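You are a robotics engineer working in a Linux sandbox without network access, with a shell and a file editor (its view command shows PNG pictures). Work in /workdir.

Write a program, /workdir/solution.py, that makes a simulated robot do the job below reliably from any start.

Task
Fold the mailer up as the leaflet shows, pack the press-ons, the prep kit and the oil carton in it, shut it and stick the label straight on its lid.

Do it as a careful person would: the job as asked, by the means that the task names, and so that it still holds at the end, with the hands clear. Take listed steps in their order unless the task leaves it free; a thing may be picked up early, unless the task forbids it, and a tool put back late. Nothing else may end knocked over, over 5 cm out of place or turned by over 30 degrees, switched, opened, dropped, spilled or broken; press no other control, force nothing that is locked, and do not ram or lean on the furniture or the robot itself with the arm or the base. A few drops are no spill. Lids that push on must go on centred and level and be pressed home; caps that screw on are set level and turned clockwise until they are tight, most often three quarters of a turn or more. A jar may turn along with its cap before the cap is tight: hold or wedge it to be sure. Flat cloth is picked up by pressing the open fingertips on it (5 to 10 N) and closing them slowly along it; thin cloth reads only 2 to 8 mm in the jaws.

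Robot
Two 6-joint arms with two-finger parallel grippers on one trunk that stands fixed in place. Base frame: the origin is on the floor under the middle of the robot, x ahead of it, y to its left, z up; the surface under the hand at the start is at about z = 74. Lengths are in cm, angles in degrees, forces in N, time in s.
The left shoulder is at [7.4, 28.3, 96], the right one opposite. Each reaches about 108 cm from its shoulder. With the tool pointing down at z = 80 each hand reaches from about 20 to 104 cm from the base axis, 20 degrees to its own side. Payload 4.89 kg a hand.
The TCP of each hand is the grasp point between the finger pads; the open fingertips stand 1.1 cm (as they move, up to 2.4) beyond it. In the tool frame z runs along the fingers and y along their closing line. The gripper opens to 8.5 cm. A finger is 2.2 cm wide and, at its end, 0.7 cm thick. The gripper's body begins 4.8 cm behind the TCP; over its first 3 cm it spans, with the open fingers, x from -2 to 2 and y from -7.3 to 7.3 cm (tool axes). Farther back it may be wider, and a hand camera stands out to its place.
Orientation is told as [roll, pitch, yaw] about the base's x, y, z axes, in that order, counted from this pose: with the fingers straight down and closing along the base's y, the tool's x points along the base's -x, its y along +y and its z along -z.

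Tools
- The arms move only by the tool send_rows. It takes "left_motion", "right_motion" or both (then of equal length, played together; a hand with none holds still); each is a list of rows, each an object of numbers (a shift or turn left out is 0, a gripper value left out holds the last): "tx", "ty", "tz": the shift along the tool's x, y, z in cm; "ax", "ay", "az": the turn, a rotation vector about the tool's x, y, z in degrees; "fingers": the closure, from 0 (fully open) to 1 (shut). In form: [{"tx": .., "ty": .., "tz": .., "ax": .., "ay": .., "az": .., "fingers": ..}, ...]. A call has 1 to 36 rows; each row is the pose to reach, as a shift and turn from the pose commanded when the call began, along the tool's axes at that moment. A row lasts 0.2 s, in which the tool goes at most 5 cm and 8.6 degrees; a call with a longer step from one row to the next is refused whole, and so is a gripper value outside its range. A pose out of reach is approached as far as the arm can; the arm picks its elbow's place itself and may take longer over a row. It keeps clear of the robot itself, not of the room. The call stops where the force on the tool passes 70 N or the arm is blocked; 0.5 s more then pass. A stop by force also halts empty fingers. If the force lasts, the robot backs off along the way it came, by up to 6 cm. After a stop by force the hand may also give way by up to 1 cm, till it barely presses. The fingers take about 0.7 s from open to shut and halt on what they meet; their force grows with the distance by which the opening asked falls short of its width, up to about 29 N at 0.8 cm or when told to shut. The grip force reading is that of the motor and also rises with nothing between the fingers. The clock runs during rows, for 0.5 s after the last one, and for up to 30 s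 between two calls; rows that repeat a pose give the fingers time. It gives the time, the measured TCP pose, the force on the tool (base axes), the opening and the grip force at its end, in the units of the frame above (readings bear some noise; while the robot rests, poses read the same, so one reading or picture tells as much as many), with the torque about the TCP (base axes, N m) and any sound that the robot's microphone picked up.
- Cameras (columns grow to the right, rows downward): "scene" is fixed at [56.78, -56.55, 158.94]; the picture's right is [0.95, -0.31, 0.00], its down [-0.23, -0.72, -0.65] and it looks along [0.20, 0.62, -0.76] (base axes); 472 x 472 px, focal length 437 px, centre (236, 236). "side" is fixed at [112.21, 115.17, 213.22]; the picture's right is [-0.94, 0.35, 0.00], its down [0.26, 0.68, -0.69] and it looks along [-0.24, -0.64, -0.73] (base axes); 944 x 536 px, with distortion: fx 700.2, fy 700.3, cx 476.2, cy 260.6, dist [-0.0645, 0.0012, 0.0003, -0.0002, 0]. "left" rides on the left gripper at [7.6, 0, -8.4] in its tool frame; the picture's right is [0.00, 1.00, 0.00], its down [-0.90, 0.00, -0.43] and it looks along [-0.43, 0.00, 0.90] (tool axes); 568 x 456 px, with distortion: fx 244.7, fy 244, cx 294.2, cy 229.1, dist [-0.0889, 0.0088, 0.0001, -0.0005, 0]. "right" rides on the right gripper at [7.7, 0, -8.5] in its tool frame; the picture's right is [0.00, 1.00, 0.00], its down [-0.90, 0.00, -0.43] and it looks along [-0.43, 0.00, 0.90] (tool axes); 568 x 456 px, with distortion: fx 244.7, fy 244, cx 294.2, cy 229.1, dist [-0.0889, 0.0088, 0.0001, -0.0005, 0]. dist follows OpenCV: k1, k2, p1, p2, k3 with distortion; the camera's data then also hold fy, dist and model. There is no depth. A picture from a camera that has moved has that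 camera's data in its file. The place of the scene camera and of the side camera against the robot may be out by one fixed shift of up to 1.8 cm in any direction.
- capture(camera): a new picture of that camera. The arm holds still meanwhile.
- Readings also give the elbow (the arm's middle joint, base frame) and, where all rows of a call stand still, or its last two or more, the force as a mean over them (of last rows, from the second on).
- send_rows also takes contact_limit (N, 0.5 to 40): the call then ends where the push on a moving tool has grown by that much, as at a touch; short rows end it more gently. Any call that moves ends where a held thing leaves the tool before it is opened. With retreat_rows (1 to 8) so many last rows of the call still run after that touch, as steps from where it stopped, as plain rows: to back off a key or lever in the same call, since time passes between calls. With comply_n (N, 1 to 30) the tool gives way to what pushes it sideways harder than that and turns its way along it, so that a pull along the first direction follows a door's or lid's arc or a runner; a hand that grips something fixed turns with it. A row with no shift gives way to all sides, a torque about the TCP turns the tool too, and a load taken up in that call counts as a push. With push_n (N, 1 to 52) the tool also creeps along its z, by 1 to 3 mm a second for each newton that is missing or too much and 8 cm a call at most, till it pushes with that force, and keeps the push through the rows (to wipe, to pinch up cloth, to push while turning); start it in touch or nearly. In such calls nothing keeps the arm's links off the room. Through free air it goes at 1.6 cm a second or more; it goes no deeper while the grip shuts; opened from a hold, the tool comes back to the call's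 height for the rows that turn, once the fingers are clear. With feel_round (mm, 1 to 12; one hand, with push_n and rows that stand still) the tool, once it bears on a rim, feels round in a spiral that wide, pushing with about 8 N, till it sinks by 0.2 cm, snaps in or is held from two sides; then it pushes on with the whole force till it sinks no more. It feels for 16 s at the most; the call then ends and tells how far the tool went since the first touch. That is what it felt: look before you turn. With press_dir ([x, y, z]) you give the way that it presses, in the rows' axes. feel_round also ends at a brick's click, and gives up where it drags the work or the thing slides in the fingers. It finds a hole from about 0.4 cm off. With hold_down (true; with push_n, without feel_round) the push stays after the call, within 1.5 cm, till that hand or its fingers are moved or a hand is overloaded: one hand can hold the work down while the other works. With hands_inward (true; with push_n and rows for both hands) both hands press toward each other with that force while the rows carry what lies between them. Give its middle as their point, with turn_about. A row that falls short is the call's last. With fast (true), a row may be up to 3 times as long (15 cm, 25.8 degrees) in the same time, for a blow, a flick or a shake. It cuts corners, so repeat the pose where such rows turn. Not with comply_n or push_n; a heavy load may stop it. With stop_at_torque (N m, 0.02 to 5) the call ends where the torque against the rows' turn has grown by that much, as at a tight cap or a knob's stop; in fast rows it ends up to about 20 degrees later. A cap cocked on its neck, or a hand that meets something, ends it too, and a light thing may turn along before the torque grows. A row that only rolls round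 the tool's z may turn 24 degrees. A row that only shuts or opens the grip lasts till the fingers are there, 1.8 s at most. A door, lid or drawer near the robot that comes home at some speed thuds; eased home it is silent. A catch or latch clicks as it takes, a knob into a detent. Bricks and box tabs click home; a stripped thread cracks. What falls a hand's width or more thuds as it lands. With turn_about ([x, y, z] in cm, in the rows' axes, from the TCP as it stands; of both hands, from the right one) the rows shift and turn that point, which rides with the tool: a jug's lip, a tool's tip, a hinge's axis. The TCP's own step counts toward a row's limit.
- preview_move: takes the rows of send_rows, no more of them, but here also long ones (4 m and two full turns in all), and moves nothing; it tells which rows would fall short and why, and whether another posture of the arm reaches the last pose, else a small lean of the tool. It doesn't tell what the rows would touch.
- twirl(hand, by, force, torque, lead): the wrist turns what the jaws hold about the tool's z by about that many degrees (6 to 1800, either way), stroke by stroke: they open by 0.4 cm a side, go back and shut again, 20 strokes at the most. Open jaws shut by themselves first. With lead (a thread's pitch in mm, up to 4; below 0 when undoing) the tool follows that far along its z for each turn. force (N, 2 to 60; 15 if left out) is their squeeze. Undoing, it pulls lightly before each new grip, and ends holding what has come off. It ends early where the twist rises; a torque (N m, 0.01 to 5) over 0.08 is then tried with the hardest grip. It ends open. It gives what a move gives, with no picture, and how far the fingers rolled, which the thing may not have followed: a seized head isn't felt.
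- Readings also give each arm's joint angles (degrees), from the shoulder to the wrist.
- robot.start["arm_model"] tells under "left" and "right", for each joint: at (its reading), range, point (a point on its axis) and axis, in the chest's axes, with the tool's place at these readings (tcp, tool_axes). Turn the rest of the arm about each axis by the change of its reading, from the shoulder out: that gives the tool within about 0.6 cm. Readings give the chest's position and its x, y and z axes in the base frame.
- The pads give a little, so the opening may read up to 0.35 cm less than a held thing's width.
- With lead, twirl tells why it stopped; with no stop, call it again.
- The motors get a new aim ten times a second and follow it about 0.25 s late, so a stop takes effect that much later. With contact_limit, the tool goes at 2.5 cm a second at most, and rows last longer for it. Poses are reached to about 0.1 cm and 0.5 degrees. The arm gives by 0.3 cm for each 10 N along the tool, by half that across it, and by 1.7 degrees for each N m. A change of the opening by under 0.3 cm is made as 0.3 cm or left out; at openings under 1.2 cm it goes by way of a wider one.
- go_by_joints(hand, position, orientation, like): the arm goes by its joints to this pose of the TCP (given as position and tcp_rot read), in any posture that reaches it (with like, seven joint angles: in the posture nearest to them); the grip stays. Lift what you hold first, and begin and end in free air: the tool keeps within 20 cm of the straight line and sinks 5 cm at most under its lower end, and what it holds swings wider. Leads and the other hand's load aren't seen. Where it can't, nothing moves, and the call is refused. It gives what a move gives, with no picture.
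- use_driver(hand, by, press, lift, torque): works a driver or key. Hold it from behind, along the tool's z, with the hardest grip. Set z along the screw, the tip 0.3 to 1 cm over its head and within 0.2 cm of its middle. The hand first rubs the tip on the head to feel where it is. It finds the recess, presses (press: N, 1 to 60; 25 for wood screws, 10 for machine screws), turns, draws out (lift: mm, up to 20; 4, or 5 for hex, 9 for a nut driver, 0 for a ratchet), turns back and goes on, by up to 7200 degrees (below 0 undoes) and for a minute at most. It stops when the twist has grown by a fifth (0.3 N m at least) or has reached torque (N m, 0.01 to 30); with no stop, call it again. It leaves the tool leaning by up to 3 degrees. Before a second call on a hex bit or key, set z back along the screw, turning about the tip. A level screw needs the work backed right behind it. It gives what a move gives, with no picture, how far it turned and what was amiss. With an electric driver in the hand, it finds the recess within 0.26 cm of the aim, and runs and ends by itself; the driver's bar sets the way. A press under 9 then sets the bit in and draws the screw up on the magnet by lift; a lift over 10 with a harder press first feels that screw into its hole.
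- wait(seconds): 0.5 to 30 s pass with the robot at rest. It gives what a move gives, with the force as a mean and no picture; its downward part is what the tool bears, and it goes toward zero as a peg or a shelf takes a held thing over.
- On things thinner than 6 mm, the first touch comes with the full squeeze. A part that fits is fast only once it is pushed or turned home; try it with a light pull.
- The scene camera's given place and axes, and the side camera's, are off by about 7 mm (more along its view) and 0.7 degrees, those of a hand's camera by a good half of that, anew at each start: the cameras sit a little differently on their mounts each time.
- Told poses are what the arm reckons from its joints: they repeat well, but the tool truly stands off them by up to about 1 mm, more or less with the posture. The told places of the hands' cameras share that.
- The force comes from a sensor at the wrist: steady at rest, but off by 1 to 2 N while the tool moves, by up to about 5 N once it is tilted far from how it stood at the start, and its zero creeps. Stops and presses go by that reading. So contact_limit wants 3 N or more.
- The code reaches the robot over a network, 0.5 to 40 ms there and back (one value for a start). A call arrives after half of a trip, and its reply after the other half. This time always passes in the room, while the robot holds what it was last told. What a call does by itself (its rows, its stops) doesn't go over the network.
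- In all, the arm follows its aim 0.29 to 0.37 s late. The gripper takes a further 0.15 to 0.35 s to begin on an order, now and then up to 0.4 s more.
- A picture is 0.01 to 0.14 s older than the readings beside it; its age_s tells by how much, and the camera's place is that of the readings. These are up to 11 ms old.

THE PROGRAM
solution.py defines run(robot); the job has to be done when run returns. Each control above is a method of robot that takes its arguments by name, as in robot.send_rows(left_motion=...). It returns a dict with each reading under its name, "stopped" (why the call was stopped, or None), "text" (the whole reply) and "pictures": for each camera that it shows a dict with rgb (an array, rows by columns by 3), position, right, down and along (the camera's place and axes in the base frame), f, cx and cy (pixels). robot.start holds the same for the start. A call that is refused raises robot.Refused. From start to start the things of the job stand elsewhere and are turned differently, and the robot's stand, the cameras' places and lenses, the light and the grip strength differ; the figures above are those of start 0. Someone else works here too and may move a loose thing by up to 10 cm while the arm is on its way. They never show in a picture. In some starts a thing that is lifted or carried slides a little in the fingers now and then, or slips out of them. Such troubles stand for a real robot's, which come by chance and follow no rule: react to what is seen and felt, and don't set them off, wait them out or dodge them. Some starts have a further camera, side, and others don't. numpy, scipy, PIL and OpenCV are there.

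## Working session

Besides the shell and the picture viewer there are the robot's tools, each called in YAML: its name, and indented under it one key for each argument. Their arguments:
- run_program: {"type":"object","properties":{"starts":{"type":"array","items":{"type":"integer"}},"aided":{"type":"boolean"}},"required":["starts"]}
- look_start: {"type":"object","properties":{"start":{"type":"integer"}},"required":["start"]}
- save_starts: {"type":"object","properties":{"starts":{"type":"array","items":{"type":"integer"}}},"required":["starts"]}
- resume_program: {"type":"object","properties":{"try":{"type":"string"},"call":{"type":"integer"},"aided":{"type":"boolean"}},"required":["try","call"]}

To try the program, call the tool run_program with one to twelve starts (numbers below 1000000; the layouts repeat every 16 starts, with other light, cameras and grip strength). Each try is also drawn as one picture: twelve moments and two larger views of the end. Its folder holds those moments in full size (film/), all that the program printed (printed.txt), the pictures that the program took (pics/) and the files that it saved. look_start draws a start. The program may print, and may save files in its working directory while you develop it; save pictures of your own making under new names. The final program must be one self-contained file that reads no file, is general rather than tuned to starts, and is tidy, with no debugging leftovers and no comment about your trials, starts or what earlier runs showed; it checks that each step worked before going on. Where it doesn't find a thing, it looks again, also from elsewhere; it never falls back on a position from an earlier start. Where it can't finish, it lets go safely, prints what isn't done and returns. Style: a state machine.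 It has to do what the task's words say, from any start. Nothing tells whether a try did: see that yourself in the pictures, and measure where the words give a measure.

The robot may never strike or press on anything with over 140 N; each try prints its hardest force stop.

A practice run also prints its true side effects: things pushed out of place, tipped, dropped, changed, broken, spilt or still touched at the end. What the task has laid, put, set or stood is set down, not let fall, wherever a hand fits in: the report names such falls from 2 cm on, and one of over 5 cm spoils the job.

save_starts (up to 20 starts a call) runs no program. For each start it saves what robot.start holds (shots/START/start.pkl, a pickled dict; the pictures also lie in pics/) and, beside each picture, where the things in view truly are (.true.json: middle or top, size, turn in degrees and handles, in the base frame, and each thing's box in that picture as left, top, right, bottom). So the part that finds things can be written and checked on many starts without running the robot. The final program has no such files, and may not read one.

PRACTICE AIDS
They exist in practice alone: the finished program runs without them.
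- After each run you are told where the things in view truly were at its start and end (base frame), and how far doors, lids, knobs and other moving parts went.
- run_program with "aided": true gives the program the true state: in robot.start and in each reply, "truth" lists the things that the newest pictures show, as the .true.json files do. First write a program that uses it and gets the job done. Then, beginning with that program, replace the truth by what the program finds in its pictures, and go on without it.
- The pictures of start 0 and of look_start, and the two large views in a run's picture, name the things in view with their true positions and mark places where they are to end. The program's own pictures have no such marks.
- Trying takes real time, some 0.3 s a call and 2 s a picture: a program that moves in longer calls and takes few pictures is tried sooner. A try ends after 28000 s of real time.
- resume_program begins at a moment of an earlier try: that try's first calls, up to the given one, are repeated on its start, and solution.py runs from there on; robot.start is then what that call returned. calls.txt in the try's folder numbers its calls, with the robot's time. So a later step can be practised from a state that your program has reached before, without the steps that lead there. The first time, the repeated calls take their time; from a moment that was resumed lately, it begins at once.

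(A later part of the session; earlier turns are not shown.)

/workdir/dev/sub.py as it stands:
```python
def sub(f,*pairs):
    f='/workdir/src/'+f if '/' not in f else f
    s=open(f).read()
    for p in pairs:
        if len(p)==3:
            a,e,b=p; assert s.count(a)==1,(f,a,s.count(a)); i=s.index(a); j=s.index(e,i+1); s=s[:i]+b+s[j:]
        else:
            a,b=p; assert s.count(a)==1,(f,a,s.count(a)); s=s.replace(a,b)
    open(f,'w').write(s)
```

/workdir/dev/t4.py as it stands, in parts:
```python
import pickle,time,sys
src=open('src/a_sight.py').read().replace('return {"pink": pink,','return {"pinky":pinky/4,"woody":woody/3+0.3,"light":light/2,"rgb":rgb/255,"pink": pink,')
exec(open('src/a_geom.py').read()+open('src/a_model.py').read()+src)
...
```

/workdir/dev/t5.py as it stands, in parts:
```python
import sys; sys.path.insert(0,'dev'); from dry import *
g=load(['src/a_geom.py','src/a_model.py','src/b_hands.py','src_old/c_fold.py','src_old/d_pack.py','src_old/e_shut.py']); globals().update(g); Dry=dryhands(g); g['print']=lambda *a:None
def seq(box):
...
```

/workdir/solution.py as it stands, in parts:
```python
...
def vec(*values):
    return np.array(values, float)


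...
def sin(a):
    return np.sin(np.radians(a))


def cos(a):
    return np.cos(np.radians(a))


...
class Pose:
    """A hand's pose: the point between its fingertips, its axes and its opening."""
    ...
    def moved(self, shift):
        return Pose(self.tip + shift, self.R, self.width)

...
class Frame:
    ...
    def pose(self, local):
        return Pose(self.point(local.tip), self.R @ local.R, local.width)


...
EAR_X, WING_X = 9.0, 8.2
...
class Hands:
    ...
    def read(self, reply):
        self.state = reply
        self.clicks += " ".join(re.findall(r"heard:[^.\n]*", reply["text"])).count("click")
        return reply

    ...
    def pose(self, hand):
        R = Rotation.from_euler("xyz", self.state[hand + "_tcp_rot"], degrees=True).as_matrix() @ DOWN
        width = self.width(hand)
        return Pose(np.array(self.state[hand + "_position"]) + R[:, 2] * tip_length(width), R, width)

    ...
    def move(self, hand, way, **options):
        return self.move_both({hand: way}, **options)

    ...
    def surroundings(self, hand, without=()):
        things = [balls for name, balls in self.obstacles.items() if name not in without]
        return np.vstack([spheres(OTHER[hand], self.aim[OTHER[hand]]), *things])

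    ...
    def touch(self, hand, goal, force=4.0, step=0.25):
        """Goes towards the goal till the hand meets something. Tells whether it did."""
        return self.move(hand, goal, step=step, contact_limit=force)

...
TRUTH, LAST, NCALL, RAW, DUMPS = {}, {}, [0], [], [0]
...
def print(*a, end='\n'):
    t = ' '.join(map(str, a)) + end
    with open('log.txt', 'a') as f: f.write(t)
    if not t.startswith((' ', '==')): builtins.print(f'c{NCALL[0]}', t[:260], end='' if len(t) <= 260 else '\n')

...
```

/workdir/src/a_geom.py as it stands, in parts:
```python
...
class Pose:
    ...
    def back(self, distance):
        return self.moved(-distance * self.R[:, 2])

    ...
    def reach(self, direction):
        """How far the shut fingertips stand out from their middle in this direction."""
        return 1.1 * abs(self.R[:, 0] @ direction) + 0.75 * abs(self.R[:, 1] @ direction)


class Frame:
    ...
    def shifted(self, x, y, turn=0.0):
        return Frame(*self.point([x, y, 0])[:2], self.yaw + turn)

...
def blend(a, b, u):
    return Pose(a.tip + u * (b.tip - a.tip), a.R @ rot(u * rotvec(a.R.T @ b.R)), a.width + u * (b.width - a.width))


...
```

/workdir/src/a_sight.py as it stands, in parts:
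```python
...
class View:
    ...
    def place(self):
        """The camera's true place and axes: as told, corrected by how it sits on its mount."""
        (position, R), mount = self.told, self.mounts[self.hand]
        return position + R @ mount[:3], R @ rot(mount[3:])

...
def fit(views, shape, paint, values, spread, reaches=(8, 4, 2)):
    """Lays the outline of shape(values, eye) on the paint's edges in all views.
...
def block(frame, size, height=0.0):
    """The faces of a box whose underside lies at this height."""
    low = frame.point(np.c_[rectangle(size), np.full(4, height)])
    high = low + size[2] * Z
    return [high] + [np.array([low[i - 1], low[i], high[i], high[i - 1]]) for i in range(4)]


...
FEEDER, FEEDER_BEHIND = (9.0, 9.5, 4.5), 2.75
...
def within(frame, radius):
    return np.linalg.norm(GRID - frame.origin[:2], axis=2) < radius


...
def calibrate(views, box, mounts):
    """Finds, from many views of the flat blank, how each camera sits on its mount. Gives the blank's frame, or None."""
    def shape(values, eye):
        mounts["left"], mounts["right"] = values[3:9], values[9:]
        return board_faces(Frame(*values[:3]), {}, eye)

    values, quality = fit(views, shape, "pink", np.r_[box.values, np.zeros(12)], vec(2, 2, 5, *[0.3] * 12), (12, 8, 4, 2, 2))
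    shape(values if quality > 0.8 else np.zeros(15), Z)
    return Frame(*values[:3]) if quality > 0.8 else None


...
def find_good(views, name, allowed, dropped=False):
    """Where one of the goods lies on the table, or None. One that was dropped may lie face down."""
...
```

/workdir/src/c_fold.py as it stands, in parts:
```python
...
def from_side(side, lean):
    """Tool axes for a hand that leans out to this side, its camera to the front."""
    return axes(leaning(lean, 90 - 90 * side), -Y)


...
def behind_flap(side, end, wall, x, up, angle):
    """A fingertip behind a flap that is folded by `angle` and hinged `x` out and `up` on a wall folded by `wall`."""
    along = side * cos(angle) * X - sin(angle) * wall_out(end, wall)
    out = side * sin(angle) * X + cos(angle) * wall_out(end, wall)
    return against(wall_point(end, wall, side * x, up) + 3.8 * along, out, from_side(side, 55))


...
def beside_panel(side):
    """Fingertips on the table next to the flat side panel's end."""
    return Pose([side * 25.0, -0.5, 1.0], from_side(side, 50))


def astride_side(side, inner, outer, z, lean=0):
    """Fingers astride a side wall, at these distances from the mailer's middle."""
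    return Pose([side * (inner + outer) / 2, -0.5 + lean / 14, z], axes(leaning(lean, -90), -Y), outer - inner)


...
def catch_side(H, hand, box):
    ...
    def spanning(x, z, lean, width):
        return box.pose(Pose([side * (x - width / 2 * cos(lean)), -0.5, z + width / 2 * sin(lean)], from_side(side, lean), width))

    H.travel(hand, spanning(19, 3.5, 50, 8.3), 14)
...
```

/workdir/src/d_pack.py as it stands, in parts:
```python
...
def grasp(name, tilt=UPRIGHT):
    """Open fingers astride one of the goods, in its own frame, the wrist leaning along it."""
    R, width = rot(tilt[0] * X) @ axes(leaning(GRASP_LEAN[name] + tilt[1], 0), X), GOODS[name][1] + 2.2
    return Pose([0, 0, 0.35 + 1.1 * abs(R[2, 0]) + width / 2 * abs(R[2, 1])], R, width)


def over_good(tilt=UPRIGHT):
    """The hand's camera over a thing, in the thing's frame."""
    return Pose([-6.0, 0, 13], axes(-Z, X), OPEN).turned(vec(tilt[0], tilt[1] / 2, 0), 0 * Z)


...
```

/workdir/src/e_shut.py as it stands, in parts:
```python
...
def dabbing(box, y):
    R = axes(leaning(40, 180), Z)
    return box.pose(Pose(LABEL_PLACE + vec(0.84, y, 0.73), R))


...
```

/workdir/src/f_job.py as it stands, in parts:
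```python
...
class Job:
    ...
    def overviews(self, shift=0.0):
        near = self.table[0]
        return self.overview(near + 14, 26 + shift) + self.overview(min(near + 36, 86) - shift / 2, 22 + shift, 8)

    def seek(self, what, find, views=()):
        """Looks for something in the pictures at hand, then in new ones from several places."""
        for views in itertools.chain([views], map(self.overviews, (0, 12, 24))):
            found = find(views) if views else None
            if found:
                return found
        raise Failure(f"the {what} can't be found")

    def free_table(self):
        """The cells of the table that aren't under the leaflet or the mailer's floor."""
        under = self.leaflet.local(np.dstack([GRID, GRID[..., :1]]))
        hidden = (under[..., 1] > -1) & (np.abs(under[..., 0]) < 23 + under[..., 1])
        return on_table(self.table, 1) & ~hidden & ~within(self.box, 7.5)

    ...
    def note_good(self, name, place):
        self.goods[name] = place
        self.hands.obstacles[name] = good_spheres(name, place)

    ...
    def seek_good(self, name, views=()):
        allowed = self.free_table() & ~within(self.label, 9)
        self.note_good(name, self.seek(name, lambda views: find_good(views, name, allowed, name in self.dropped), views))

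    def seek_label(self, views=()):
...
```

```bash
cd /workdir; cat dev/mk.py; python dev/mk.py final; wc solution.py; python -m pyflakes solution.py 2>&1 | head; python - <<'E'
import ast,re,collections
s=open('/workdir/solution.py').read(); t=ast.parse(s)
names=collections.Counter(n.id for n in ast.walk(t) if isinstance(n,ast.Name) and isinstance(n.ctx,ast.Load))
names.update(n.attr for n in ast.walk(t) if isinstance(n,ast.Attribute))
defs=[n.name for n in ast.walk(t) if isinstance(n,(ast.FunctionDef,ast.ClassDef))]
top=[x.id for n in t.body if isinstance(n,ast.Assign) for tg in n.targets for x in ast.walk(tg) if isinstance(x,ast.Name)]
print('unused',[d for d in defs+top if not names[d] and not d.startswith('__')])
import builtins
stored={n.id for n in ast.walk(t) if isinstance(n,ast.Name) and isinstance(n.ctx,ast.Store)}|set(defs)|{a.arg for n in ast.walk(t) if isinstance(n,ast.arguments) for a in n.args+n.kwonlyargs+[x for x in (n.vararg,n.kwarg) if x]}|{n.name for n in ast.walk(t) if isinstance(n,ast.ExceptHandler)}|{(a.asname or a.name) for n in ast.walk(t) if isinstance(n,(ast.Import,ast.ImportFrom)) for a in n.names}
print('undefined',{n.id for n in ast.walk(t) if isinstance(n,ast.Name) and n.id not in stored and not hasattr(builtins,n.id)})
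for f in ast.walk(t):
    if isinstance(f,ast.FunctionDef):
        loads={n.id for n in ast.walk(f) if isinstance(n,ast.Name) and isinstance(n.ctx,ast.Load)}
        un=[n.id for n in ast.walk(f) if isinstance(n,ast.Name) and isinstance(n.ctx,ast.Store) and n.id not in loads and n.id!='_']+[a.arg for a in f.args.args if a.arg not in loads and a.arg!='self']
        if un: print(f.name,un)
print('long lines',[(i+1,len(l)) for i,l in enumerate(s.split('\n')) if len(l)>124])
print([l for l in s.split('\n') if re.search(r'print\(|truth|TRUTH|open\(|pickle|#D',l)])
E
```

```text
#!/usr/bin/env python3
"""mk.py final | mk.py [from=runs/X/cpNNN.pkl] [until=state] [strict=0] [extra=file]"""
import sys,base64,zlib,py_compile,os
os.chdir('/workdir')
src=''.join(open(f'src/{n}.py').read() for n in 'a_geom a_model a_sight b_hands c_fold d_pack e_shut f_job'.split())
if sys.argv[1:]==['final']:
    src=''.join(l for l in src.splitlines(True) if not l.rstrip().endswith('#D'))
else:
    o=dict(a.split('=',1) for a in sys.argv[1:]); src+=open('dev/aid.py').read()
    if 'from' in o: src+=f"SAVED={base64.b64encode(zlib.compress(open(o['from'],'rb').read()))!r}\n"
    src+=f"UNTIL={o.get('until')!r}\nSTRICT={o.get('strict','1')=='1'}\n"
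    if 'extra' in o: src+=open(o['extra']).read()
open('solution.py','w').write(src); py_compile.compile('solution.py',doraise=True)
 1893 11043 88233 solution.py
python3.13: No module named pyflakes
unused ['run']
undefined set()
long lines [(552, 125), (1094, 130), (1387, 126)]
['                    print(f"letting go: {failure}")', '            print(f"The label is askew by {askew(label, self.box, 180):.0f} degrees.")', '            print(f"{state}: {failure}")', '                print("Not done:", ", ".join(list(STATES)[list(STATES).index(state):]))', '    print("The mailer is folded, packed, shut and labelled.")']
```

```bash
cd /workdir; python - <<'E'
exec(open('dev/sub.py').read())
sub('a_sight.py',
('''    values, quality = fit(views, shape, "pink", np.r_[box.values, np.zeros(12)], vec(2, 2, 5, *[0.3] * 12), (12, 8, 4, 2, 2))
''','''    guess, spread = np.r_[box.values, np.zeros(12)], vec(2, 2, 5, *[0.3] * 12)
    values, quality = fit(views, shape, "pink", guess, spread, (12, 8, 4, 2, 2))
'''))
sub('c_fold.py',
('''        return box.pose(Pose([side * (x - width / 2 * cos(lean)), -0.5, z + width / 2 * sin(lean)], from_side(side, lean), width))
''','''        between = [side * (x - width / 2 * cos(lean)), -0.5, z + width / 2 * sin(lean)]
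        return box.pose(Pose(between, from_side(side, lean), width))
'''))
E
sed -n 1387p solution.py; awk 'length>120' solution.py | wc -l
```

```text
        H.move("left", [H.aim["left"].moved(2 * Z), dabbing(box, y).moved(1.7 * Z), dabbing(box, y).moved(0.6 * Z)], step=1.0)
13
```

```bash
cd /workdir; python - <<'E'
exec(open('dev/sub.py').read())
sub('e_shut.py',
('''        H.move("left", [H.aim["left"].moved(2 * Z), dabbing(box, y).moved(1.7 * Z), dabbing(box, y).moved(0.6 * Z)], step=1.0)
        H.touch("left", dabbing(box, y).moved(-0.8 * Z))
''','''        spot = dabbing(box, y)
        H.move("left", [H.aim["left"].moved(2 * Z), spot.moved(1.7 * Z), spot.moved(0.6 * Z)], step=1.0)
        H.touch("left", spot.moved(-0.8 * Z))
'''))
E
python dev/mk.py final; awk 'length>120 {print NR": "$0}' solution.py
```

```text
158:     """Degrees left to the nearest joint limit, the table or the robot's beam; negative where the pose can't be taken."""
659:     frame = max(frame, frame.shifted(0, 0, 180), key=lambda label: covers(block(label.shifted(0, FEEDER_BEHIND), FEEDER)))
1091:     """Takes up a side panel that has been rolled and has sprung back: one finger rights it, the other rolls it again."""
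1105:     way = [astride_side(side, *p) for p in ((5.0, 10.3, 5.6), (5.4, 9.8, 4.6), (5.7, 9.6, 3.4, 15), (5.8, 9.6, 2.1, 32))]
1153:     around, low, high = H.surroundings("left", without=(name,)), place.pose(grasp(name, tilt)), place.pose(over_good(tilt))
1273:     """Clamps lid and tuck between the open fingers, leads the tuck in behind the front wall and presses the lid home."""
1466:         self.note_good(name, self.seek(name, lambda views: find_good(views, name, allowed, name in self.dropped), views))
1494:         poses = [behind_flap(1, end, 90, EAR_X, 2.0, 0).moved(5 * end * Y).back(6) for end in (-1, 1)] + [beside_panel(1)]
1742:         """Brings the mailer to the bench, or as far right of it as the hand needs to take a thing that lies close by."""
1763:         if place := find_good(self.overviews(), name, self.free_table() & ~within(self.label, 9) & ~within(self.box, 19)):
```

```bash
cd /workdir; python - <<'E'
exec(open('dev/sub.py').read())
sub('a_geom.py',("Degrees left to the nearest joint limit, the table or the robot's beam; negative where the pose can't be taken.","Degrees left to the nearest joint limit, the table or the robot's beam; negative out of reach."))
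sub('a_sight.py',('''    frame = max(frame, frame.shifted(0, 0, 180), key=lambda label: covers(block(label.shifted(0, FEEDER_BEHIND), FEEDER)))
''','''    frame = max(frame, frame.shifted(0, 0, 180), key=lambda f: covers(block(f.shifted(0, FEEDER_BEHIND), FEEDER)))
'''))
sub('c_fold.py',("Takes up a side panel that has been rolled and has sprung back: one finger rights it, the other rolls it again.","Takes up a rolled side panel that has sprung back: one finger rights it, the other rolls it again."),
('''    way = [astride_side(side, *p) for p in ((5.0, 10.3, 5.6), (5.4, 9.8, 4.6), (5.7, 9.6, 3.4, 15), (5.8, 9.6, 2.1, 32))]
    H.move(hand, [box.pose(pose) for pose in way], step=0.6, turn=4, stay=2)
''','''    way = [(5.0, 10.3, 5.6), (5.4, 9.8, 4.6), (5.7, 9.6, 3.4, 15), (5.8, 9.6, 2.1, 32)]
    H.move(hand, [box.pose(astride_side(side, *values)) for values in way], step=0.6, turn=4, stay=2)
'''))
sub('d_pack.py',('''    around, low, high = H.surroundings("left", without=(name,)), place.pose(grasp(name, tilt)), place.pose(over_good(tilt))
    poses = [low, blend(low, high, 0.5), high]
''','''    low, high = place.pose(grasp(name, tilt)), place.pose(over_good(tilt))
    around, poses = H.surroundings("left", without=(name,)), [low, blend(low, high, 0.5), high]
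'''))
sub('e_shut.py',("Clamps lid and tuck between the open fingers, leads the tuck in behind the front wall and presses the lid home.","Clamps lid and tuck in the open fingers, leads the tuck in behind the front wall and presses the lid home."))
sub('f_job.py',('''        allowed = self.free_table() & ~within(self.label, 9)
        self.note_good(name, self.seek(name, lambda views: find_good(views, name, allowed, name in self.dropped), views))
''','''        allowed, dropped = self.free_table() & ~within(self.label, 9), name in self.dropped
        self.note_good(name, self.seek(name, lambda views: find_good(views, name, allowed, dropped), views))
'''),
('''        poses = [behind_flap(1, end, 90, EAR_X, 2.0, 0).moved(5 * end * Y).back(6) for end in (-1, 1)] + [beside_panel(1)]
''','''        poses = [behind_flap(1, end, 90, EAR_X, 2.0, 0).moved(5 * end * Y).back(6) for end in (-1, 1)]
        poses.append(beside_panel(1))
'''),
("Brings the mailer to the bench, or as far right of it as the hand needs to take a thing that lies close by.","Brings the mailer to the bench, or as far right of it as the hand needs to take a thing close by."),
('''        if place := find_good(self.overviews(), name, self.free_table() & ~within(self.label, 9) & ~within(self.box, 19)):
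''','''        elsewhere = self.free_table() & ~within(self.label, 9) & ~within(self.box, 19)
        if place := find_good(self.overviews(), name, elsewhere):
'''))
E
python dev/mk.py final; awk 'length>120 {print NR": "$0}' solution.py; cp solution.py v/final_b.py
```

```text
(no output)
```

run_program:
  starts: [208,209,210,211,212,213,214,215]

```text
start 208: the program ran to its end; ended at 844 s after 364 calls; force stops 0; side effects: none; picture: runs/067_start208/film.png
truly, at the start (base frame, cm): mailer middle [74.9, 5.5, 74.1], turned -108.0 degrees; press-ons middle [65.2, 43.6, 74.8], turned 152.0 degrees; mailer inside top [75.2, 5.3, 74.3], turned -108.0 degrees; prep kit middle [92.0, 29.4, 74.8], turned 131.0 degrees; oil carton middle [70.0, 31.4, 74.9], turned 37.0 degrees; label middle [89.5, -34.0, 81.5], turned -123.0 degrees; mailer right inner wall middle [68.8, -13.3, 74.1], turned to 0.0 degrees (shut 90.0, open 0.0); mailer left front ear middle [69.8, 19.3, 74.1], turned to -0.0 degrees (shut 90.0, open 0.0); mailer right wall top middle [69.9, -10.0, 74.1], turned to 0.0 degrees (shut 90.0, open 0.0); mailer left inner wall middle [80.9, 24.2, 74.1], turned to 0.0 degrees (shut 90.0, open 0.0); mailer left wall top middle [79.8, 20.9, 74.1], turned to 0.0 degrees (shut 90.0, open 0.0); mailer right outer wall middle [71.0, -6.5, 74.1], turned to -0.0 degrees (shut 90.0, open 0.0); mailer right front ear middle [62.7, -2.8, 74.1], turned to -0.0 degrees (shut 90.0, open 0.0); mailer left outer wall middle [78.7, 17.4, 74.1], turned to -0.0 degrees (shut 90.0, open 0.0); mailer right back ear middle [79.9, -8.4, 74.1], turned to 0.0 degrees (shut 90.0, open 0.0); mailer front wall middle [66.2, 8.2, 74.1], turned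 to 0.0 degrees (shut 90.0, open 0.0)
truly, at the end (base frame, cm): mailer middle [67.1, -0.1, 74.1], turned -91.0 degrees; press-ons middle [67.8, 3.0, 75.1], turned 179.0 degrees; mailer inside top [67.5, -0.1, 74.3], turned -91.0 degrees; prep kit middle [67.2, -3.6, 75.1], turned -1.0 degrees; oil carton middle [65.0, -0.6, 76.9], turned -91.0 degrees; label middle [67.1, -2.3, 80.6], turned -91.0 degrees; mailer right wall top middle [66.9, -9.1, 80.6], turned to 93.8 degrees (shut 90.0, open 0.0); mailer left wall top middle [67.3, 8.9, 80.7], turned to 87.6 degrees (shut 90.0, open 0.0); mailer right lid wing middle [67.1, -8.2, 78.0], turned to 92.3 degrees (shut 90.0, open 0.0); mailer right back ear middle [70.2, -9.2, 77.2], turned to 89.5 degrees (shut 90.0, open 0.0); mailer right outer wall middle [66.9, -9.4, 77.4], turned to 89.6 degrees (shut 90.0, open 0.0); mailer left lid wing middle [67.3, 8.1, 78.0], turned to 89.9 degrees (shut 90.0, open 0.0); mailer left outer wall middle [67.3, 9.3, 77.4], turned to 89.6 degrees (shut 90.0, open 0.0); mailer left back ear middle [70.5, 8.9, 77.2], turned to 89.5 degrees (shut 90.0, open 0.0); mailer right inner wall middle [67.0, -8.7, 77.4], turned to 85.6 degrees (shut 90.0, open 0.0); mailer left inner wall middle [67.2, 8.5, 77.5], turned to 91.8 degrees (shut 90.0, open 0.0)
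truly, parts that move: mailer right inner wall turns from 90 (shut) to 0 (open) degrees: 0 at the start, 0 to 106.8 on the way, 85.6 at the end; mailer left front ear turns from 90 (shut) to 0 (open) degrees: -0 at the start, -0 to 156.1 on the way, 89.5 at the end; mailer right wall top turns from 90 (shut) to 0 (open) degrees: 0 at the start, -0.9 to 99.1 on the way, 93.8 at the end; mailer left inner wall turns from 90 (shut) to 0 (open) degrees: 0 at the start, -0.1 to 121.1 on the way, 91.8 at the end; mailer left wall top turns from 90 (shut) to 0 (open) degrees: 0 at the start, 0 to 89.2 on the way, 87.6 at the end; mailer right outer wall turns from 90 (shut) to 0 (open) degrees: -0 at the start, -0 to 90.4 on the way, 89.6 at the end; mailer right front ear turns from 90 (shut) to 0 (open) degrees: -0 at the start, -0 to 157.9 on the way, 89.5 at the end; mailer left outer wall turns from 90 (shut) to 0 (open) degrees: -0 at the start, -0 to 90.4 on the way, 89.6 at the end
The mailer is folded, packed, shut and labelled.

start 209: the program ran to its end; ended at 905 s after 403 calls; force stops 0; side effects: none; picture: runs/067_start209/film.png
truly, at the start (base frame, cm): mailer middle [59.0, 3.8, 74.1], turned -58.0 degrees; press-ons middle [60.1, 37.1, 74.8], turned -135.0 degrees; mailer inside top [59.3, 4.0, 74.3], turned -58.0 degrees; prep kit middle [90.2, 28.8, 74.8], turned -142.0 degrees; oil carton middle [76.6, 32.3, 74.9], turned -179.0 degrees; label middle [73.8, -37.4, 81.5], turned -97.0 degrees; mailer left lid wing middle [68.7, 22.5, 74.1], turned to 0.0 degrees (shut 90.0, open 0.0); mailer left back ear middle [60.4, 18.5, 74.1], turned to 0.0 degrees (shut 90.0, open 0.0); mailer right front ear middle [57.5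, -10.8, 74.1], turned to -0.0 degrees (shut 90.0, open 0.0); mailer left inner wall middle [48.5, 20.5, 74.1], turned to 0.0 degrees (shut 90.0, open 0.0); mailer left wall top middle [50.3, 17.5, 74.1], turned to -0.0 degrees (shut 90.0, open 0.0); mailer left outer wall middle [52.3, 14.5, 74.1], turned to -0.0 degrees (shut 90.0, open 0.0); mailer front wall middle [51.2, -1.0, 74.1], turned to 0.0 degrees (shut 90.0, open 0.0); mailer right outer wall middle [65.7, -6.8, 74.1], turned to -0.0 degrees (shut 90.0, open 0.0); mailer right wall top middle [67.6, -9.9, 74.1], turned to 0.0 degrees (shut 90.0, open 0.0); mailer right inner wall middle [69.5, -12.9, 74.1], turned to 0.0 degrees (shut 90.0, open 0.0)
truly, at the end (base frame, cm): mailer middle [64.1, 2.4, 74.1], turned -92.0 degrees; press-ons middle [64.7, 5.3, 75.1], turned 178.0 degrees; mailer inside top [64.5, 2.4, 74.3], turned -92.0 degrees; prep kit middle [64.2, -1.2, 75.1], turned 178.0 degrees; oil carton middle [61.8, 1.7, 76.9], turned 88.0 degrees; label middle [63.9, 0.0, 80.6], turned -92.0 degrees; mailer left wall top middle [64.4, 11.4, 80.7], turned to 90.4 degrees (shut 90.0, open 0.0); mailer right wall top middle [63.7, -6.6, 80.6], turned to 93.9 degrees (shut 90.0, open 0.0); mailer left lid wing middle [64.5, 10.5, 78.0], turned to 90.6 degrees (shut 90.0, open 0.0); mailer right lid wing middle [63.9, -5.8, 78.0], turned to 91.2 degrees (shut 90.0, open 0.0); mailer left outer wall middle [64.4, 11.7, 77.4], turned to 89.6 degrees (shut 90.0, open 0.0); mailer right back ear middle [66.9, -6.8, 77.2], turned to 89.5 degrees (shut 90.0, open 0.0); mailer right outer wall middle [63.7, -7.0, 77.4], turned to 89.6 degrees (shut 90.0, open 0.0); mailer left back ear middle [67.6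, 11.3, 77.2], turned to 89.5 degrees (shut 90.0, open 0.0); mailer left inner wall middle [64.4, 11.0, 77.4], turned to 89.0 degrees (shut 90.0, open 0.0); mailer right inner wall middle [63.7, -6.3, 77.4], turned to 85.4 degrees (shut 90.0, open 0.0)
truly, parts that move: mailer left lid wing turns from 90 (shut) to 0 (open) degrees: 0 at the start, 0 to 155.3 on the way, 90.6 at the end; mailer left back ear turns from 90 (shut) to 0 (open) degrees: 0 at the start, -42.3 to 146.2 on the way, 89.5 at the end; mailer right front ear turns from 90 (shut) to 0 (open) degrees: -0 at the start, -0 to 154.5 on the way, 89.5 at the end; mailer left inner wall turns from 90 (shut) to 0 (open) degrees: 0 at the start, 0 to 123.4 on the way, 89 at the end; mailer left wall top turns from 90 (shut) to 0 (open) degrees: -0 at the start, -0.1 to 91.2 on the way, 90.4 at the end; mailer left outer wall turns from 90 (shut) to 0 (open) degrees: -0 at the start, -0.1 to 90.5 on the way, 89.6 at the end; mailer front wall turns from 90 (shut) to 0 (open) degrees: 0 at the start, 0 to 126.2 on the way, 89.4 at the end; mailer right outer wall turns from 90 (shut) to 0 (open) degrees: -0 at the start, -0.1 to 90.2 on the way, 89.6 at the end
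make room: the fingers came down on something beside the prep kit
The mailer is folded, packed, shut and labelled.

start 210: the program ran to its end; ended at 830 s after 363 calls; force stops 0; side effects: none; picture: runs/067_start210/film.png
truly, at the start (base frame, cm): mailer middle [72.5, -9.6, 74.1], turned -91.0 degrees; press-ons middle [65.5, 23.9, 74.8], turned -68.0 degrees; mailer inside top [72.9, -9.6, 74.3], turned -91.0 degrees; prep kit middle [78.8, 26.5, 74.8], turned 63.0 degrees; oil carton middle [76.7, 38.6, 74.9], turned 151.0 degrees; label middle [83.6, -36.1, 81.5], turned -106.0 degrees; mailer right front ear middle [63.3, -21.1, 74.1], turned to -0.0 degrees (shut 90.0, open 0.0); mailer right outer wall middle [72.3, -22.2, 74.1], turned to -0.0 degrees (shut 90.0, open 0.0); mailer right wall top middle [72.2, -25.8, 74.1], turned to 0.0 degrees (shut 90.0, open 0.0); mailer right inner wall middle [72.1, -29.3, 74.1], turned to 0.0 degrees (shut 90.0, open 0.0); mailer front wall middle [63.4, -9.5, 74.1], turned to 0.0 degrees (shut 90.0, open 0.0); mailer right back ear middle [81.3, -21.4, 74.1], turned to 0.0 degrees (shut 90.0, open 0.0); mailer back wall middle [81.7, -9.8, 74.1], turned to -0.0 degrees (shut 90.0, open 0.0); label feeder middle [86.2, -36.9, 77.7], turned -106.0 degrees; mailer left inner wall middle [72.9, 10.1, 74.1], turned to 0.0 degrees (shut 90.0, open 0.0); mailer left front ear middle [63.7, 2.2, 74.1], turned to -0.0 degrees (shut 90.0, open 0.0)
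truly, at the end (base frame, cm): mailer middle [65.9, 0.0, 74.1], turned -89.0 degrees; press-ons middle [66.5, 3.0, 75.1], turned 2.0 degrees; mailer inside top [66.3, 0.1, 74.3], turned -89.0 degrees; prep kit middle [66.2, -3.5, 75.1], turned 1.0 degrees; oil carton middle [63.7, -0.9, 76.9], turned 92.0 degrees; label middle [66.0, -2.2, 80.6], turned -89.0 degrees; mailer right wall top middle [66.1, -9.0, 80.6], turned to 94.4 degrees (shut 90.0, open 0.0); mailer left wall top middle [65.7, 9.1, 80.6], turned to 90.7 degrees (shut 90.0, open 0.0); mailer right lid wing middle [66.2, -8.2, 78.0], turned to 89.6 degrees (shut 90.0, open 0.0); mailer left lid wing middle [65.8, 8.2, 78.0], turned to 90.3 degrees (shut 90.0, open 0.0); mailer right outer wall middle [66.1, -9.3, 77.4], turned to 89.6 degrees (shut 90.0, open 0.0); mailer right back ear middle [69.3, -8.9, 77.2], turned to 89.5 degrees (shut 90.0, open 0.0); mailer left back ear middle [68.9, 9.1, 77.2], turned to 89.5 degrees (shut 90.0, open 0.0); mailer left outer wall middle [65.7, 9.4, 77.4], turned to 89.6 degrees (shut 90.0, open 0.0); mailer right inner wall middle [66.1, -8.6, 77.4], turned to 85.0 degrees (shut 90.0, open 0.0); mailer left inner wall middle [65.7, 8.7, 77.4], turned to 88.7 degrees (shut 90.0, open 0.0)
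truly, parts that move: mailer right front ear turns from 90 (shut) to 0 (open) degrees: -0 at the start, -0 to 156.5 on the way, 89.5 at the end; mailer right outer wall turns from 90 (shut) to 0 (open) degrees: -0 at the start, -0.2 to 90 on the way, 89.6 at the end; mailer right wall top turns from 90 (shut) to 0 (open) degrees: 0 at the start, -0.9 to 98.7 on the way, 94.4 at the end; mailer right inner wall turns from 90 (shut) to 0 (open) degrees: 0 at the start, 0 to 107 on the way, 85 at the end; mailer front wall turns from 90 (shut) to 0 (open) degrees: 0 at the start, 0 to 123.9 on the way, 89.4 at the end; mailer right back ear turns from 90 (shut) to 0 (open) degrees: 0 at the start, -47.3 to 153 on the way, 89.5 at the end; mailer back wall turns from 90 (shut) to 0 (open) degrees: -0 at the start, -0 to 152.9 on the way, 90.8 at the end; mailer left inner wall turns from 90 (shut) to 0 (open) degrees: 0 at the start, -0.1 to 117.4 on the way, 88.7 at the end
The mailer is folded, packed, shut and labelled.

start 211: the program ran to its end; ended at 943 s after 415 calls; force stops 0; side effects: none; picture: runs/067_start211/film.png
truly, at the start (base frame, cm): mailer middle [63.9, -4.1, 74.1], turned -45.0 degrees; press-ons middle [54.0, 26.9, 74.8], turned 161.0 degrees; mailer inside top [64.2, -3.8, 74.3], turned -45.0 degrees; prep kit middle [54.0, 40.8, 74.8], turned -138.0 degrees; oil carton middle [73.9, 28.8, 74.9], turned 142.0 degrees; label middle [69.6, -36.3, 81.5], turned -59.0 degrees; mailer right front ear middle [65.8, -18.7, 74.1], turned to -0.0 degrees (shut 90.0, open 0.0); mailer front wall middle [57.5, -10.6, 74.1], turned to 0.0 degrees (shut 90.0, open 0.0); mailer right outer wall middle [72.9, -13.0,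 74.1], turned to -0.0 degrees (shut 90.0, open 0.0); label feeder middle [72.0, -34.9, 77.7], turned -59.0 degrees; mailer right wall top middle [75.4, -15.5, 74.1], turned to 0.0 degrees (shut 90.0, open 0.0); mailer left lid wing middle [69.2, 16.3, 74.1], turned to 0.0 degrees (shut 90.0, open 0.0); mailer right inner wall middle [77.9, -18.0, 74.1], turned to 0.0 degrees (shut 90.0, open 0.0); mailer left back ear middle [62.0, 10.5, 74.1], turned to 0.0 degrees (shut 90.0, open 0.0); mailer left inner wall middle [49.9, 9.8, 74.1], turned to 0.0 degrees (shut 90.0, open 0.0); mailer left front ear middle [49.3, -2.3, 74.1], turned to -0.0 degrees (shut 90.0, open 0.0)
truly, at the end (base frame, cm): mailer middle [61.7, 3.8, 74.1], turned -90.0 degrees; press-ons middle [62.3, 6.7, 75.1], turned -180.0 degrees; mailer inside top [62.1, 3.8, 74.3], turned -90.0 degrees; prep kit middle [62.0, 0.1, 75.1], turned -180.0 degrees; oil carton middle [59.6, 3.1, 76.9], turned 90.0 degrees; label middle [61.8, 1.5, 80.6], turned -90.0 degrees; mailer right wall top middle [61.7, -5.2, 80.6], turned to 94.1 degrees (shut 90.0, open 0.0); mailer left wall top middle [61.7, 12.8, 80.7], turned to 89.8 degrees (shut 90.0, open 0.0); mailer right lid wing middle [61.9, -4.4, 78.0], turned to 89.7 degrees (shut 90.0, open 0.0); mailer left lid wing middle [61.8, 12.0, 78.0], turned to 91.6 degrees (shut 90.0, open 0.0); mailer right outer wall middle [61.7, -5.5, 77.4], turned to 89.6 degrees (shut 90.0, open 0.0); mailer right back ear middle [65.0, -5.2, 77.2], turned to 89.5 degrees (shut 90.0, open 0.0); mailer left back ear middle [64.9, 12.8, 77.2], turned to 89.5 degrees (shut 90.0, open 0.0); mailer left outer wall middle [61.7, 13.2, 77.4], turned to 89.6 degrees (shut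 90.0, open 0.0); mailer left inner wall middle [61.7, 12.5, 77.5], turned to 89.5 degrees (shut 90.0, open 0.0); mailer right inner wall middle [61.7, -4.8, 77.4], turned to 85.2 degrees (shut 90.0, open 0.0)
truly, parts that move: mailer right front ear turns from 90 (shut) to 0 (open) degrees: -0 at the start, -0 to 153.9 on the way, 89.5 at the end; mailer front wall turns from 90 (shut) to 0 (open) degrees: 0 at the start, 0 to 125.7 on the way, 89.4 at the end; mailer right outer wall turns from 90 (shut) to 0 (open) degrees: -0 at the start, -0.1 to 90.3 on the way, 89.6 at the end; mailer right wall top turns from 90 (shut) to 0 (open) degrees: 0 at the start, -1 to 98.9 on the way, 94.1 at the end; mailer left lid wing turns from 90 (shut) to 0 (open) degrees: 0 at the start, 0 to 156.7 on the way, 91.6 at the end; mailer right inner wall turns from 90 (shut) to 0 (open) degrees: 0 at the start, 0 to 109.2 on the way, 85.2 at the end; mailer left back ear turns from 90 (shut) to 0 (open) degrees: 0 at the start, -42.1 to 148.4 on the way, 89.5 at the end; mailer left inner wall turns from 90 (shut) to 0 (open) degrees: 0 at the start, -0.1 to 123.1 on the way, 89.5 at the end
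make room: the fingers missed the prep kit
The mailer is folded, packed, shut and labelled.

start 212: the program ran to its end; ended at 902 s after 381 calls; force stops 0; side effects: none; picture: runs/067_start212/film.png
truly, at the start (base frame, cm): mailer middle [63.6, -7.6, 74.1], turned -73.0 degrees; press-ons middle [51.8, 24.5, 74.8], turned 112.0 degrees; mailer inside top [64.0, -7.4, 74.3], turned -73.0 degrees; prep kit middle [61.0, 23.5, 74.8], turned 88.0 degrees; oil carton middle [79.6, 24.9, 74.9], turned 83.0 degrees; label middle [77.0, -32.1, 81.5], turned -123.0 degrees; mailer right front ear middle [58.4, -21.3, 74.1], turned to -0.0 degrees (shut 90.0, open 0.0); mailer right outer wall middle [67.3, -19.6, 74.1], turned to -0.0 degrees (shut 90.0, open 0.0); mailer right wall top middle [68.4, -23.0, 74.1], turned to 0.0 degrees (shut 90.0, open 0.0); mailer front wall middle [54.9, -10.2, 74.1], turned to 0.0 degrees (shut 90.0, open 0.0); mailer right inner wall middle [69.4, -26.4, 74.1], turned to 0.0 degrees (shut 90.0, open 0.0); mailer right back ear middle [75.7, -16.0, 74.1], turned to 0.0 degrees (shut 90.0, open 0.0); label feeder middle [79.3, -33.6, 77.7], turned -123.0 degrees; mailer back wall middle [72.4, -4.9, 74.1], turned to -0.0 degrees (shut 90.0, open 0.0); mailer left front ear middle [51.6, 0.9, 74.1], turned to -0.0 degrees (shut 90.0, open 0.0); mailer left outer wall middle [59.9, 4.5, 74.1], turned to -0.0 degrees (shut 90.0, open 0.0)
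truly, at the end (base frame, cm): mailer middle [63.8, 4.4, 74.1], turned -91.0 degrees; press-ons middle [64.5, 7.3, 75.1], turned 179.0 degrees; mailer inside top [64.2, 4.4, 74.3], turned -91.0 degrees; prep kit middle [64.0, 0.8, 75.1], turned -1.0 degrees; oil carton middle [61.6, 3.7, 76.9], turned -91.0 degrees; label middle [63.7, 2.1, 80.6], turned -91.0 degrees; mailer left wall top middle [64.0, 13.4, 80.6], turned to 90.6 degrees (shut 90.0, open 0.0); mailer right wall top middle [63.6, -4.6, 80.6], turned to 94.3 degrees (shut 90.0, open 0.0); mailer right lid wing middle [63.7, -3.8, 78.0], turned to 91.0 degrees (shut 90.0, open 0.0); mailer left lid wing middle [64.1, 12.6, 78.0], turned to 91.1 degrees (shut 90.0, open 0.0); mailer right back ear middle [66.8, -4.7, 77.2], turned to 89.5 degrees (shut 90.0, open 0.0); mailer right outer wall middle [63.6, -4.9, 77.4], turned to 89.6 degrees (shut 90.0, open 0.0); mailer left outer wall middle [64.0, 13.8, 77.4], turned to 89.6 degrees (shut 90.0, open 0.0); mailer left back ear middle [67.2, 13.3, 77.2], turned to 89.5 degrees (shut 90.0, open 0.0); mailer left inner wall middle [64.0, 13.0, 77.4], turned to 88.8 degrees (shut 90.0, open 0.0); mailer right inner wall middle [63.6, -4.2, 77.4], turned to 85.0 degrees (shut 90.0, open 0.0)
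truly, parts that move: mailer right front ear turns from 90 (shut) to 0 (open) degrees: -0 at the start, -0 to 156.5 on the way, 89.5 at the end; mailer right outer wall turns from 90 (shut) to 0 (open) degrees: -0 at the start, -0 to 90.1 on the way, 89.6 at the end; mailer right wall top turns from 90 (shut) to 0 (open) degrees: 0 at the start, -0.9 to 98.3 on the way, 94.3 at the end; mailer front wall turns from 90 (shut) to 0 (open) degrees: 0 at the start, 0 to 124.5 on the way, 89.4 at the end; mailer right inner wall turns from 90 (shut) to 0 (open) degrees: 0 at the start, 0 to 107.2 on the way, 85 at the end; mailer right back ear turns from 90 (shut) to 0 (open) degrees: 0 at the start, -43.3 to 155.4 on the way, 89.5 at the end; mailer back wall turns from 90 (shut) to 0 (open) degrees: -0 at the start, -0 to 151.9 on the way, 90.8 at the end; mailer left front ear turns from 90 (shut) to 0 (open) degrees: -0 at the start, -0 to 154.2 on the way, 89.5 at the end
The mailer is folded, packed, shut and labelled.

start 213: the program ran to its end; ended at 1000 s after 425 calls; force stops 0; side effects: none; picture: runs/067_start213/film.png
truly, at the start (base frame, cm): mailer middle [56.7, -1.9, 74.1], turned -135.0 degrees; press-ons middle [51.6, 25.5, 74.8], turned -179.0 degrees; mailer inside top [57.0, -2.2, 74.3], turned -135.0 degrees; prep kit middle [66.1, 37.9, 74.8], turned 49.0 degrees; oil carton middle [73.4, 25.7, 74.9], turned -13.0 degrees; label middle [70.6, -37.7, 81.5], turned -54.0 degrees; mailer right back ear middle [54.8, -16.5, 74.1], turned to 0.0 degrees (shut 90.0, open 0.0); mailer right wall top middle [45.3, -13.3, 74.1], turned to 0.0 degrees (shut 90.0, open 0.0); mailer right lid wing middle [62.0, -22.3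, 74.1], turned to 0.0 degrees (shut 90.0, open 0.0); mailer right inner wall middle [42.8, -15.8, 74.1], turned to 0.0 degrees (shut 90.0, open 0.0); mailer right outer wall middle [47.8, -10.8, 74.1], turned to -0.0 degrees (shut 90.0, open 0.0); mailer back wall middle [63.2, -8.4, 74.1], turned to -0.0 degrees (shut 90.0, open 0.0); mailer left front ear middle [58.6, 12.7, 74.1], turned to -0.0 degrees (shut 90.0, open 0.0); mailer lid middle [69.5, -14.8, 74.1], turned to -0.0 degrees (shut 90.0, open 0.0); mailer right front ear middle [42.1, -3.7, 74.1], turned to -0.0 degrees (shut 90.0, open 0.0); mailer left inner wall middle [70.7, 12.0, 74.1], turned to 0.0 degrees (shut 90.0, open 0.0)
truly, at the end (base frame, cm): mailer middle [61.4, 1.0, 74.1], turned -91.0 degrees; press-ons middle [62.1, 3.9, 75.1], turned 180.0 degrees; mailer inside top [61.8, 1.0, 74.3], turned -91.0 degrees; prep kit middle [61.6, -2.6, 75.1], turned 0.0 degrees; oil carton middle [59.4, 0.4, 76.9], turned -90.0 degrees; label middle [61.5, -1.3, 80.6], turned -90.0 degrees; mailer right wall top middle [61.4, -8.0, 80.6], turned to 93.8 degrees (shut 90.0, open 0.0); mailer left wall top middle [61.5, 10.1, 80.6], turned to 90.7 degrees (shut 90.0, open 0.0); mailer right lid wing middle [61.5, -7.1, 78.0], turned to 90.9 degrees (shut 90.0, open 0.0); mailer left lid wing middle [61.6, 9.2, 78.0], turned to 91.0 degrees (shut 90.0, open 0.0); mailer right back ear middle [64.6, -8.0, 77.2], turned to 89.5 degrees (shut 90.0, open 0.0); mailer right outer wall middle [61.4, -8.3, 77.4], turned to 89.6 degrees (shut 90.0, open 0.0); mailer left outer wall middle [61.5, 10.4, 77.4], turned to 89.6 degrees (shut 90.0, open 0.0); mailer left back ear middle [64.7, 10.0, 77.2], turned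 to 89.5 degrees (shut 90.0, open 0.0); mailer left inner wall middle [61.5, 9.7, 77.4], turned to 88.6 degrees (shut 90.0, open 0.0); mailer right inner wall middle [61.4, -7.6, 77.4], turned to 85.6 degrees (shut 90.0, open 0.0)
truly, parts that move: mailer right back ear turns from 90 (shut) to 0 (open) degrees: 0 at the start, -44.8 to 155.1 on the way, 89.5 at the end; mailer right wall top turns from 90 (shut) to 0 (open) degrees: 0 at the start, -0.9 to 99.2 on the way, 93.8 at the end; mailer right lid wing turns from 90 (shut) to 0 (open) degrees: 0 at the start, 0 to 155.5 on the way, 90.9 at the end; mailer right inner wall turns from 90 (shut) to 0 (open) degrees: 0 at the start, 0 to 107.6 on the way, 85.6 at the end; mailer right outer wall turns from 90 (shut) to 0 (open) degrees: -0 at the start, -0 to 90.2 on the way, 89.6 at the end; mailer back wall turns from 90 (shut) to 0 (open) degrees: -0 at the start, -0 to 152.3 on the way, 90.8 at the end; mailer left front ear turns from 90 (shut) to 0 (open) degrees: -0 at the start, -0 to 155.9 on the way, 89.5 at the end; mailer lid turns from 90 (shut) to 0 (open) degrees: -0 at the start, -2 to 91.5 on the way, 91.5 at the end
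pack: the fingers missed the press-ons
The mailer is folded, packed, shut and labelled.

start 214: the program ran to its end; ended at 854 s after 380 calls; force stops 0; side effects: none; picture: runs/067_start214/film.png
truly, at the start (base frame, cm): mailer middle [60.0, -4.8, 74.1], turned -90.0 degrees; press-ons middle [89.5, 20.9, 74.8], turned -73.0 degrees; mailer inside top [60.4, -4.8, 74.3], turned -90.0 degrees; prep kit middle [70.0, 26.8, 74.8], turned -135.0 degrees; oil carton middle [57.3, 30.6, 74.9], turned 19.0 degrees; label middle [70.9, -39.2, 81.5], turned -85.0 degrees; mailer right outer wall middle [60.0, -17.4, 74.1], turned to -0.0 degrees (shut 90.0, open 0.0); mailer right wall top middle [60.0, -21.0, 74.1], turned to 0.0 degrees (shut 90.0, open 0.0); mailer right back ear middle [69.1, -16.4, 74.1], turned to 0.0 degrees (shut 90.0, open 0.0); mailer right inner wall middle [60.0, -24.5, 74.1], turned to 0.0 degrees (shut 90.0, open 0.0); mailer right front ear middle [51.0, -16.4, 74.1], turned to -0.0 degrees (shut 90.0, open 0.0); mailer back wall middle [69.2, -4.8, 74.1], turned to -0.0 degrees (shut 90.0, open 0.0); mailer left inner wall middle [60.0, 14.9, 74.1], turned to 0.0 degrees (shut 90.0, open 0.0); mailer right lid wing middle [78.2, -15.4, 74.1], turned to 0.0 degrees (shut 90.0, open 0.0); mailer front wall middle [50.9, -4.8, 74.1], turned to 0.0 degrees (shut 90.0, open 0.0); mailer left wall top middle [60.0, 11.4, 74.1], turned to 0.0 degrees (shut 90.0, open 0.0)
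truly, at the end (base frame, cm): mailer middle [65.2, 2.3, 74.1], turned -94.0 degrees; press-ons middle [66.0, 5.1, 75.1], turned -4.0 degrees; mailer inside top [65.6, 2.3, 74.3], turned -94.0 degrees; prep kit middle [65.4, -1.3, 75.1], turned 176.0 degrees; oil carton middle [63.0, 1.8, 76.9], turned -94.0 degrees; label middle [65.0, -0.1, 80.6], turned -94.0 degrees; mailer left wall top middle [65.8, 11.3, 80.6], turned to 91.1 degrees (shut 90.0, open 0.0); mailer right wall top middle [64.6, -6.7, 80.6], turned to 93.9 degrees (shut 90.0, open 0.0); mailer left lid wing middle [65.8, 10.4, 78.0], turned to 91.1 degrees (shut 90.0, open 0.0); mailer left outer wall middle [65.8, 11.6, 77.4], turned to 89.6 degrees (shut 90.0, open 0.0); mailer right lid wing middle [64.8, -5.9, 78.0], turned to 89.4 degrees (shut 90.0, open 0.0); mailer right back ear middle [67.8, -6.9, 77.2], turned to 89.5 degrees (shut 90.0, open 0.0); mailer left back ear middle [69.0, 11.1, 77.2], turned to 89.5 degrees (shut 90.0, open 0.0); mailer right outer wall middle [64.6, -7.0, 77.4], turned to 89.6 degrees (shut 90.0, open 0.0); mailer left inner wall middle [65.8, 10.9, 77.4], turned to 88.3 degrees (shut 90.0, open 0.0); mailer right inner wall middle [64.6, -6.3, 77.4], turned to 85.5 degrees (shut 90.0, open 0.0)
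truly, parts that move: mailer right outer wall turns from 90 (shut) to 0 (open) degrees: -0 at the start, -0.2 to 90.3 on the way, 89.6 at the end; mailer right wall top turns from 90 (shut) to 0 (open) degrees: 0 at the start, -0.9 to 98.6 on the way, 93.9 at the end; mailer right back ear turns from 90 (shut) to 0 (open) degrees: 0 at the start, -46.4 to 152.1 on the way, 89.5 at the end; mailer right inner wall turns from 90 (shut) to 0 (open) degrees: 0 at the start, 0 to 109.7 on the way, 85.5 at the end; mailer right front ear turns from 90 (shut) to 0 (open) degrees: -0 at the start, -0 to 154.9 on the way, 89.5 at the end; mailer back wall turns from 90 (shut) to 0 (open) degrees: -0 at the start, -0 to 152.7 on the way, 90.8 at the end; mailer left inner wall turns from 90 (shut) to 0 (open) degrees: 0 at the start, -0.1 to 121.6 on the way, 88.3 at the end; mailer right lid wing turns from 90 (shut) to 0 (open) degrees: 0 at the start, 0 to 153.5 on the way, 89.4 at the end
The mailer is folded, packed, shut and labelled.

start 215: the program ran to its end; ended at 868 s after 377 calls; force stops 0; side effects: none; picture: runs/067_start215/film.png
truly, at the start (base frame, cm): mailer middle [73.3, -11.9, 74.1], turned -98.0 degrees; press-ons middle [81.4, 20.2, 74.8], turned -20.0 degrees; mailer inside top [73.7, -11.9, 74.3], turned -98.0 degrees; prep kit middle [84.7, 10.8, 74.8], turned -28.0 degrees; oil carton middle [96.9, 13.2, 74.9], turned -145.0 degrees; label middle [95.4, -34.5, 81.5], turned -62.0 degrees; mailer right inner wall middle [70.5, -31.4, 74.1], turned to 0.0 degrees (shut 90.0, open 0.0); mailer right wall top middle [71.0, -27.9, 74.1], turned to 0.0 degrees (shut 90.0, open 0.0); mailer left front ear middle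 [66.0, 0.9, 74.1], turned to -0.0 degrees (shut 90.0, open 0.0); mailer right outer wall middle [71.5, -24.4, 74.1], turned to -0.0 degrees (shut 90.0, open 0.0); mailer right front ear middle [62.7, -22.1, 74.1], turned to -0.0 degrees (shut 90.0, open 0.0); mailer left inner wall middle [76.1, 7.6, 74.1], turned to 0.0 degrees (shut 90.0, open 0.0); mailer left wall top middle [75.6, 4.1, 74.1], turned to 0.0 degrees (shut 90.0, open 0.0); mailer right back ear middle [80.6, -24.7, 74.1], turned to 0.0 degrees (shut 90.0, open 0.0); mailer left outer wall middle [75.1, 0.6, 74.1], turned to -0.0 degrees (shut 90.0, open 0.0); mailer front wall middle [64.3, -10.6, 74.1], turned to 0.0 degrees (shut 90.0, open 0.0)
truly, at the end (base frame, cm): mailer middle [67.5, -0.6, 74.1], turned -96.0 degrees; press-ons middle [68.5, 2.3, 75.1], turned -6.0 degrees; mailer inside top [67.9, -0.7, 74.3], turned -96.0 degrees; prep kit middle [67.7, -4.2, 75.1], turned -6.0 degrees; oil carton middle [65.6, -1.1, 76.9], turned -97.0 degrees; label middle [67.4, -2.9, 80.6], turned -96.0 degrees; mailer left wall top middle [68.5, 8.3, 80.7], turned to 89.4 degrees (shut 90.0, open 0.0); mailer right wall top middle [66.5, -9.6, 80.6], turned to 94.2 degrees (shut 90.0, open 0.0); mailer left lid wing middle [68.5, 7.5, 78.0], turned to 91.0 degrees (shut 90.0, open 0.0); mailer right back ear middle [69.7, -9.9, 77.2], turned to 89.5 degrees (shut 90.0, open 0.0); mailer left outer wall middle [68.5, 8.7, 77.4], turned to 89.6 degrees (shut 90.0, open 0.0); mailer right lid wing middle [66.7, -8.7, 78.0], turned to 92.7 degrees (shut 90.0, open 0.0); mailer right outer wall middle [66.5, -9.9, 77.4], turned to 89.6 degrees (shut 90.0, open 0.0); mailer left inner wall middle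 [68.5, 8.0, 77.5], turned to 89.9 degrees (shut 90.0, open 0.0); mailer left back ear middle [71.7, 8.0, 77.2], turned to 89.5 degrees (shut 90.0, open 0.0); mailer right inner wall middle [66.6, -9.2, 77.4], turned to 85.2 degrees (shut 90.0, open 0.0)
truly, parts that move: mailer right inner wall turns from 90 (shut) to 0 (open) degrees: 0 at the start, 0 to 109.9 on the way, 85.2 at the end; mailer right wall top turns from 90 (shut) to 0 (open) degrees: 0 at the start, -0.9 to 99.3 on the way, 94.2 at the end; mailer left front ear turns from 90 (shut) to 0 (open) degrees: -0 at the start, -0 to 154.7 on the way, 89.5 at the end; mailer right outer wall turns from 90 (shut) to 0 (open) degrees: -0 at the start, -0.1 to 90.4 on the way, 89.6 at the end; mailer right front ear turns from 90 (shut) to 0 (open) degrees: -0 at the start, -0 to 158.7 on the way, 89.5 at the end; mailer left inner wall turns from 90 (shut) to 0 (open) degrees: 0 at the start, 0 to 120.4 on the way, 89.9 at the end; mailer left wall top turns from 90 (shut) to 0 (open) degrees: 0 at the start, -0.2 to 90.2 on the way, 89.4 at the end; mailer right back ear turns from 90 (shut) to 0 (open) degrees: 0 at the start, -43.8 to 155.5 on the way, 89.5 at the end
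The mailer is folded, packed, shut and labelled.
```

```bash
cd /workdir; cat > dev/ends.py <<'E'
import sys,glob,cv2,numpy as np
ims=[]
for d in sorted(glob.glob(f'/workdir/runs/{sys.argv[1]}_start*')):
    f=sorted(glob.glob(d+'/pics/*left.png'),key=lambda p:int(p.split('/')[-1].split('_')[0]))[-1]
    im=cv2.imread(f)[20:260,170:450]; im=cv2.resize(im,None,fx=1.15,fy=1.15)
    cv2.putText(im,d.split('start')[-1],(4,18),0,0.6,(0,255,255),2); ims.append(im)
ims+=[ims[0]*0]*(-len(ims)%4)
cv2.imwrite('/workdir/v/m.png',np.vstack([np.hstack(ims[k:k+4]) for k in range(0,len(ims),4)]))
E
python dev/ends.py 067
```

```text
(no output)
```

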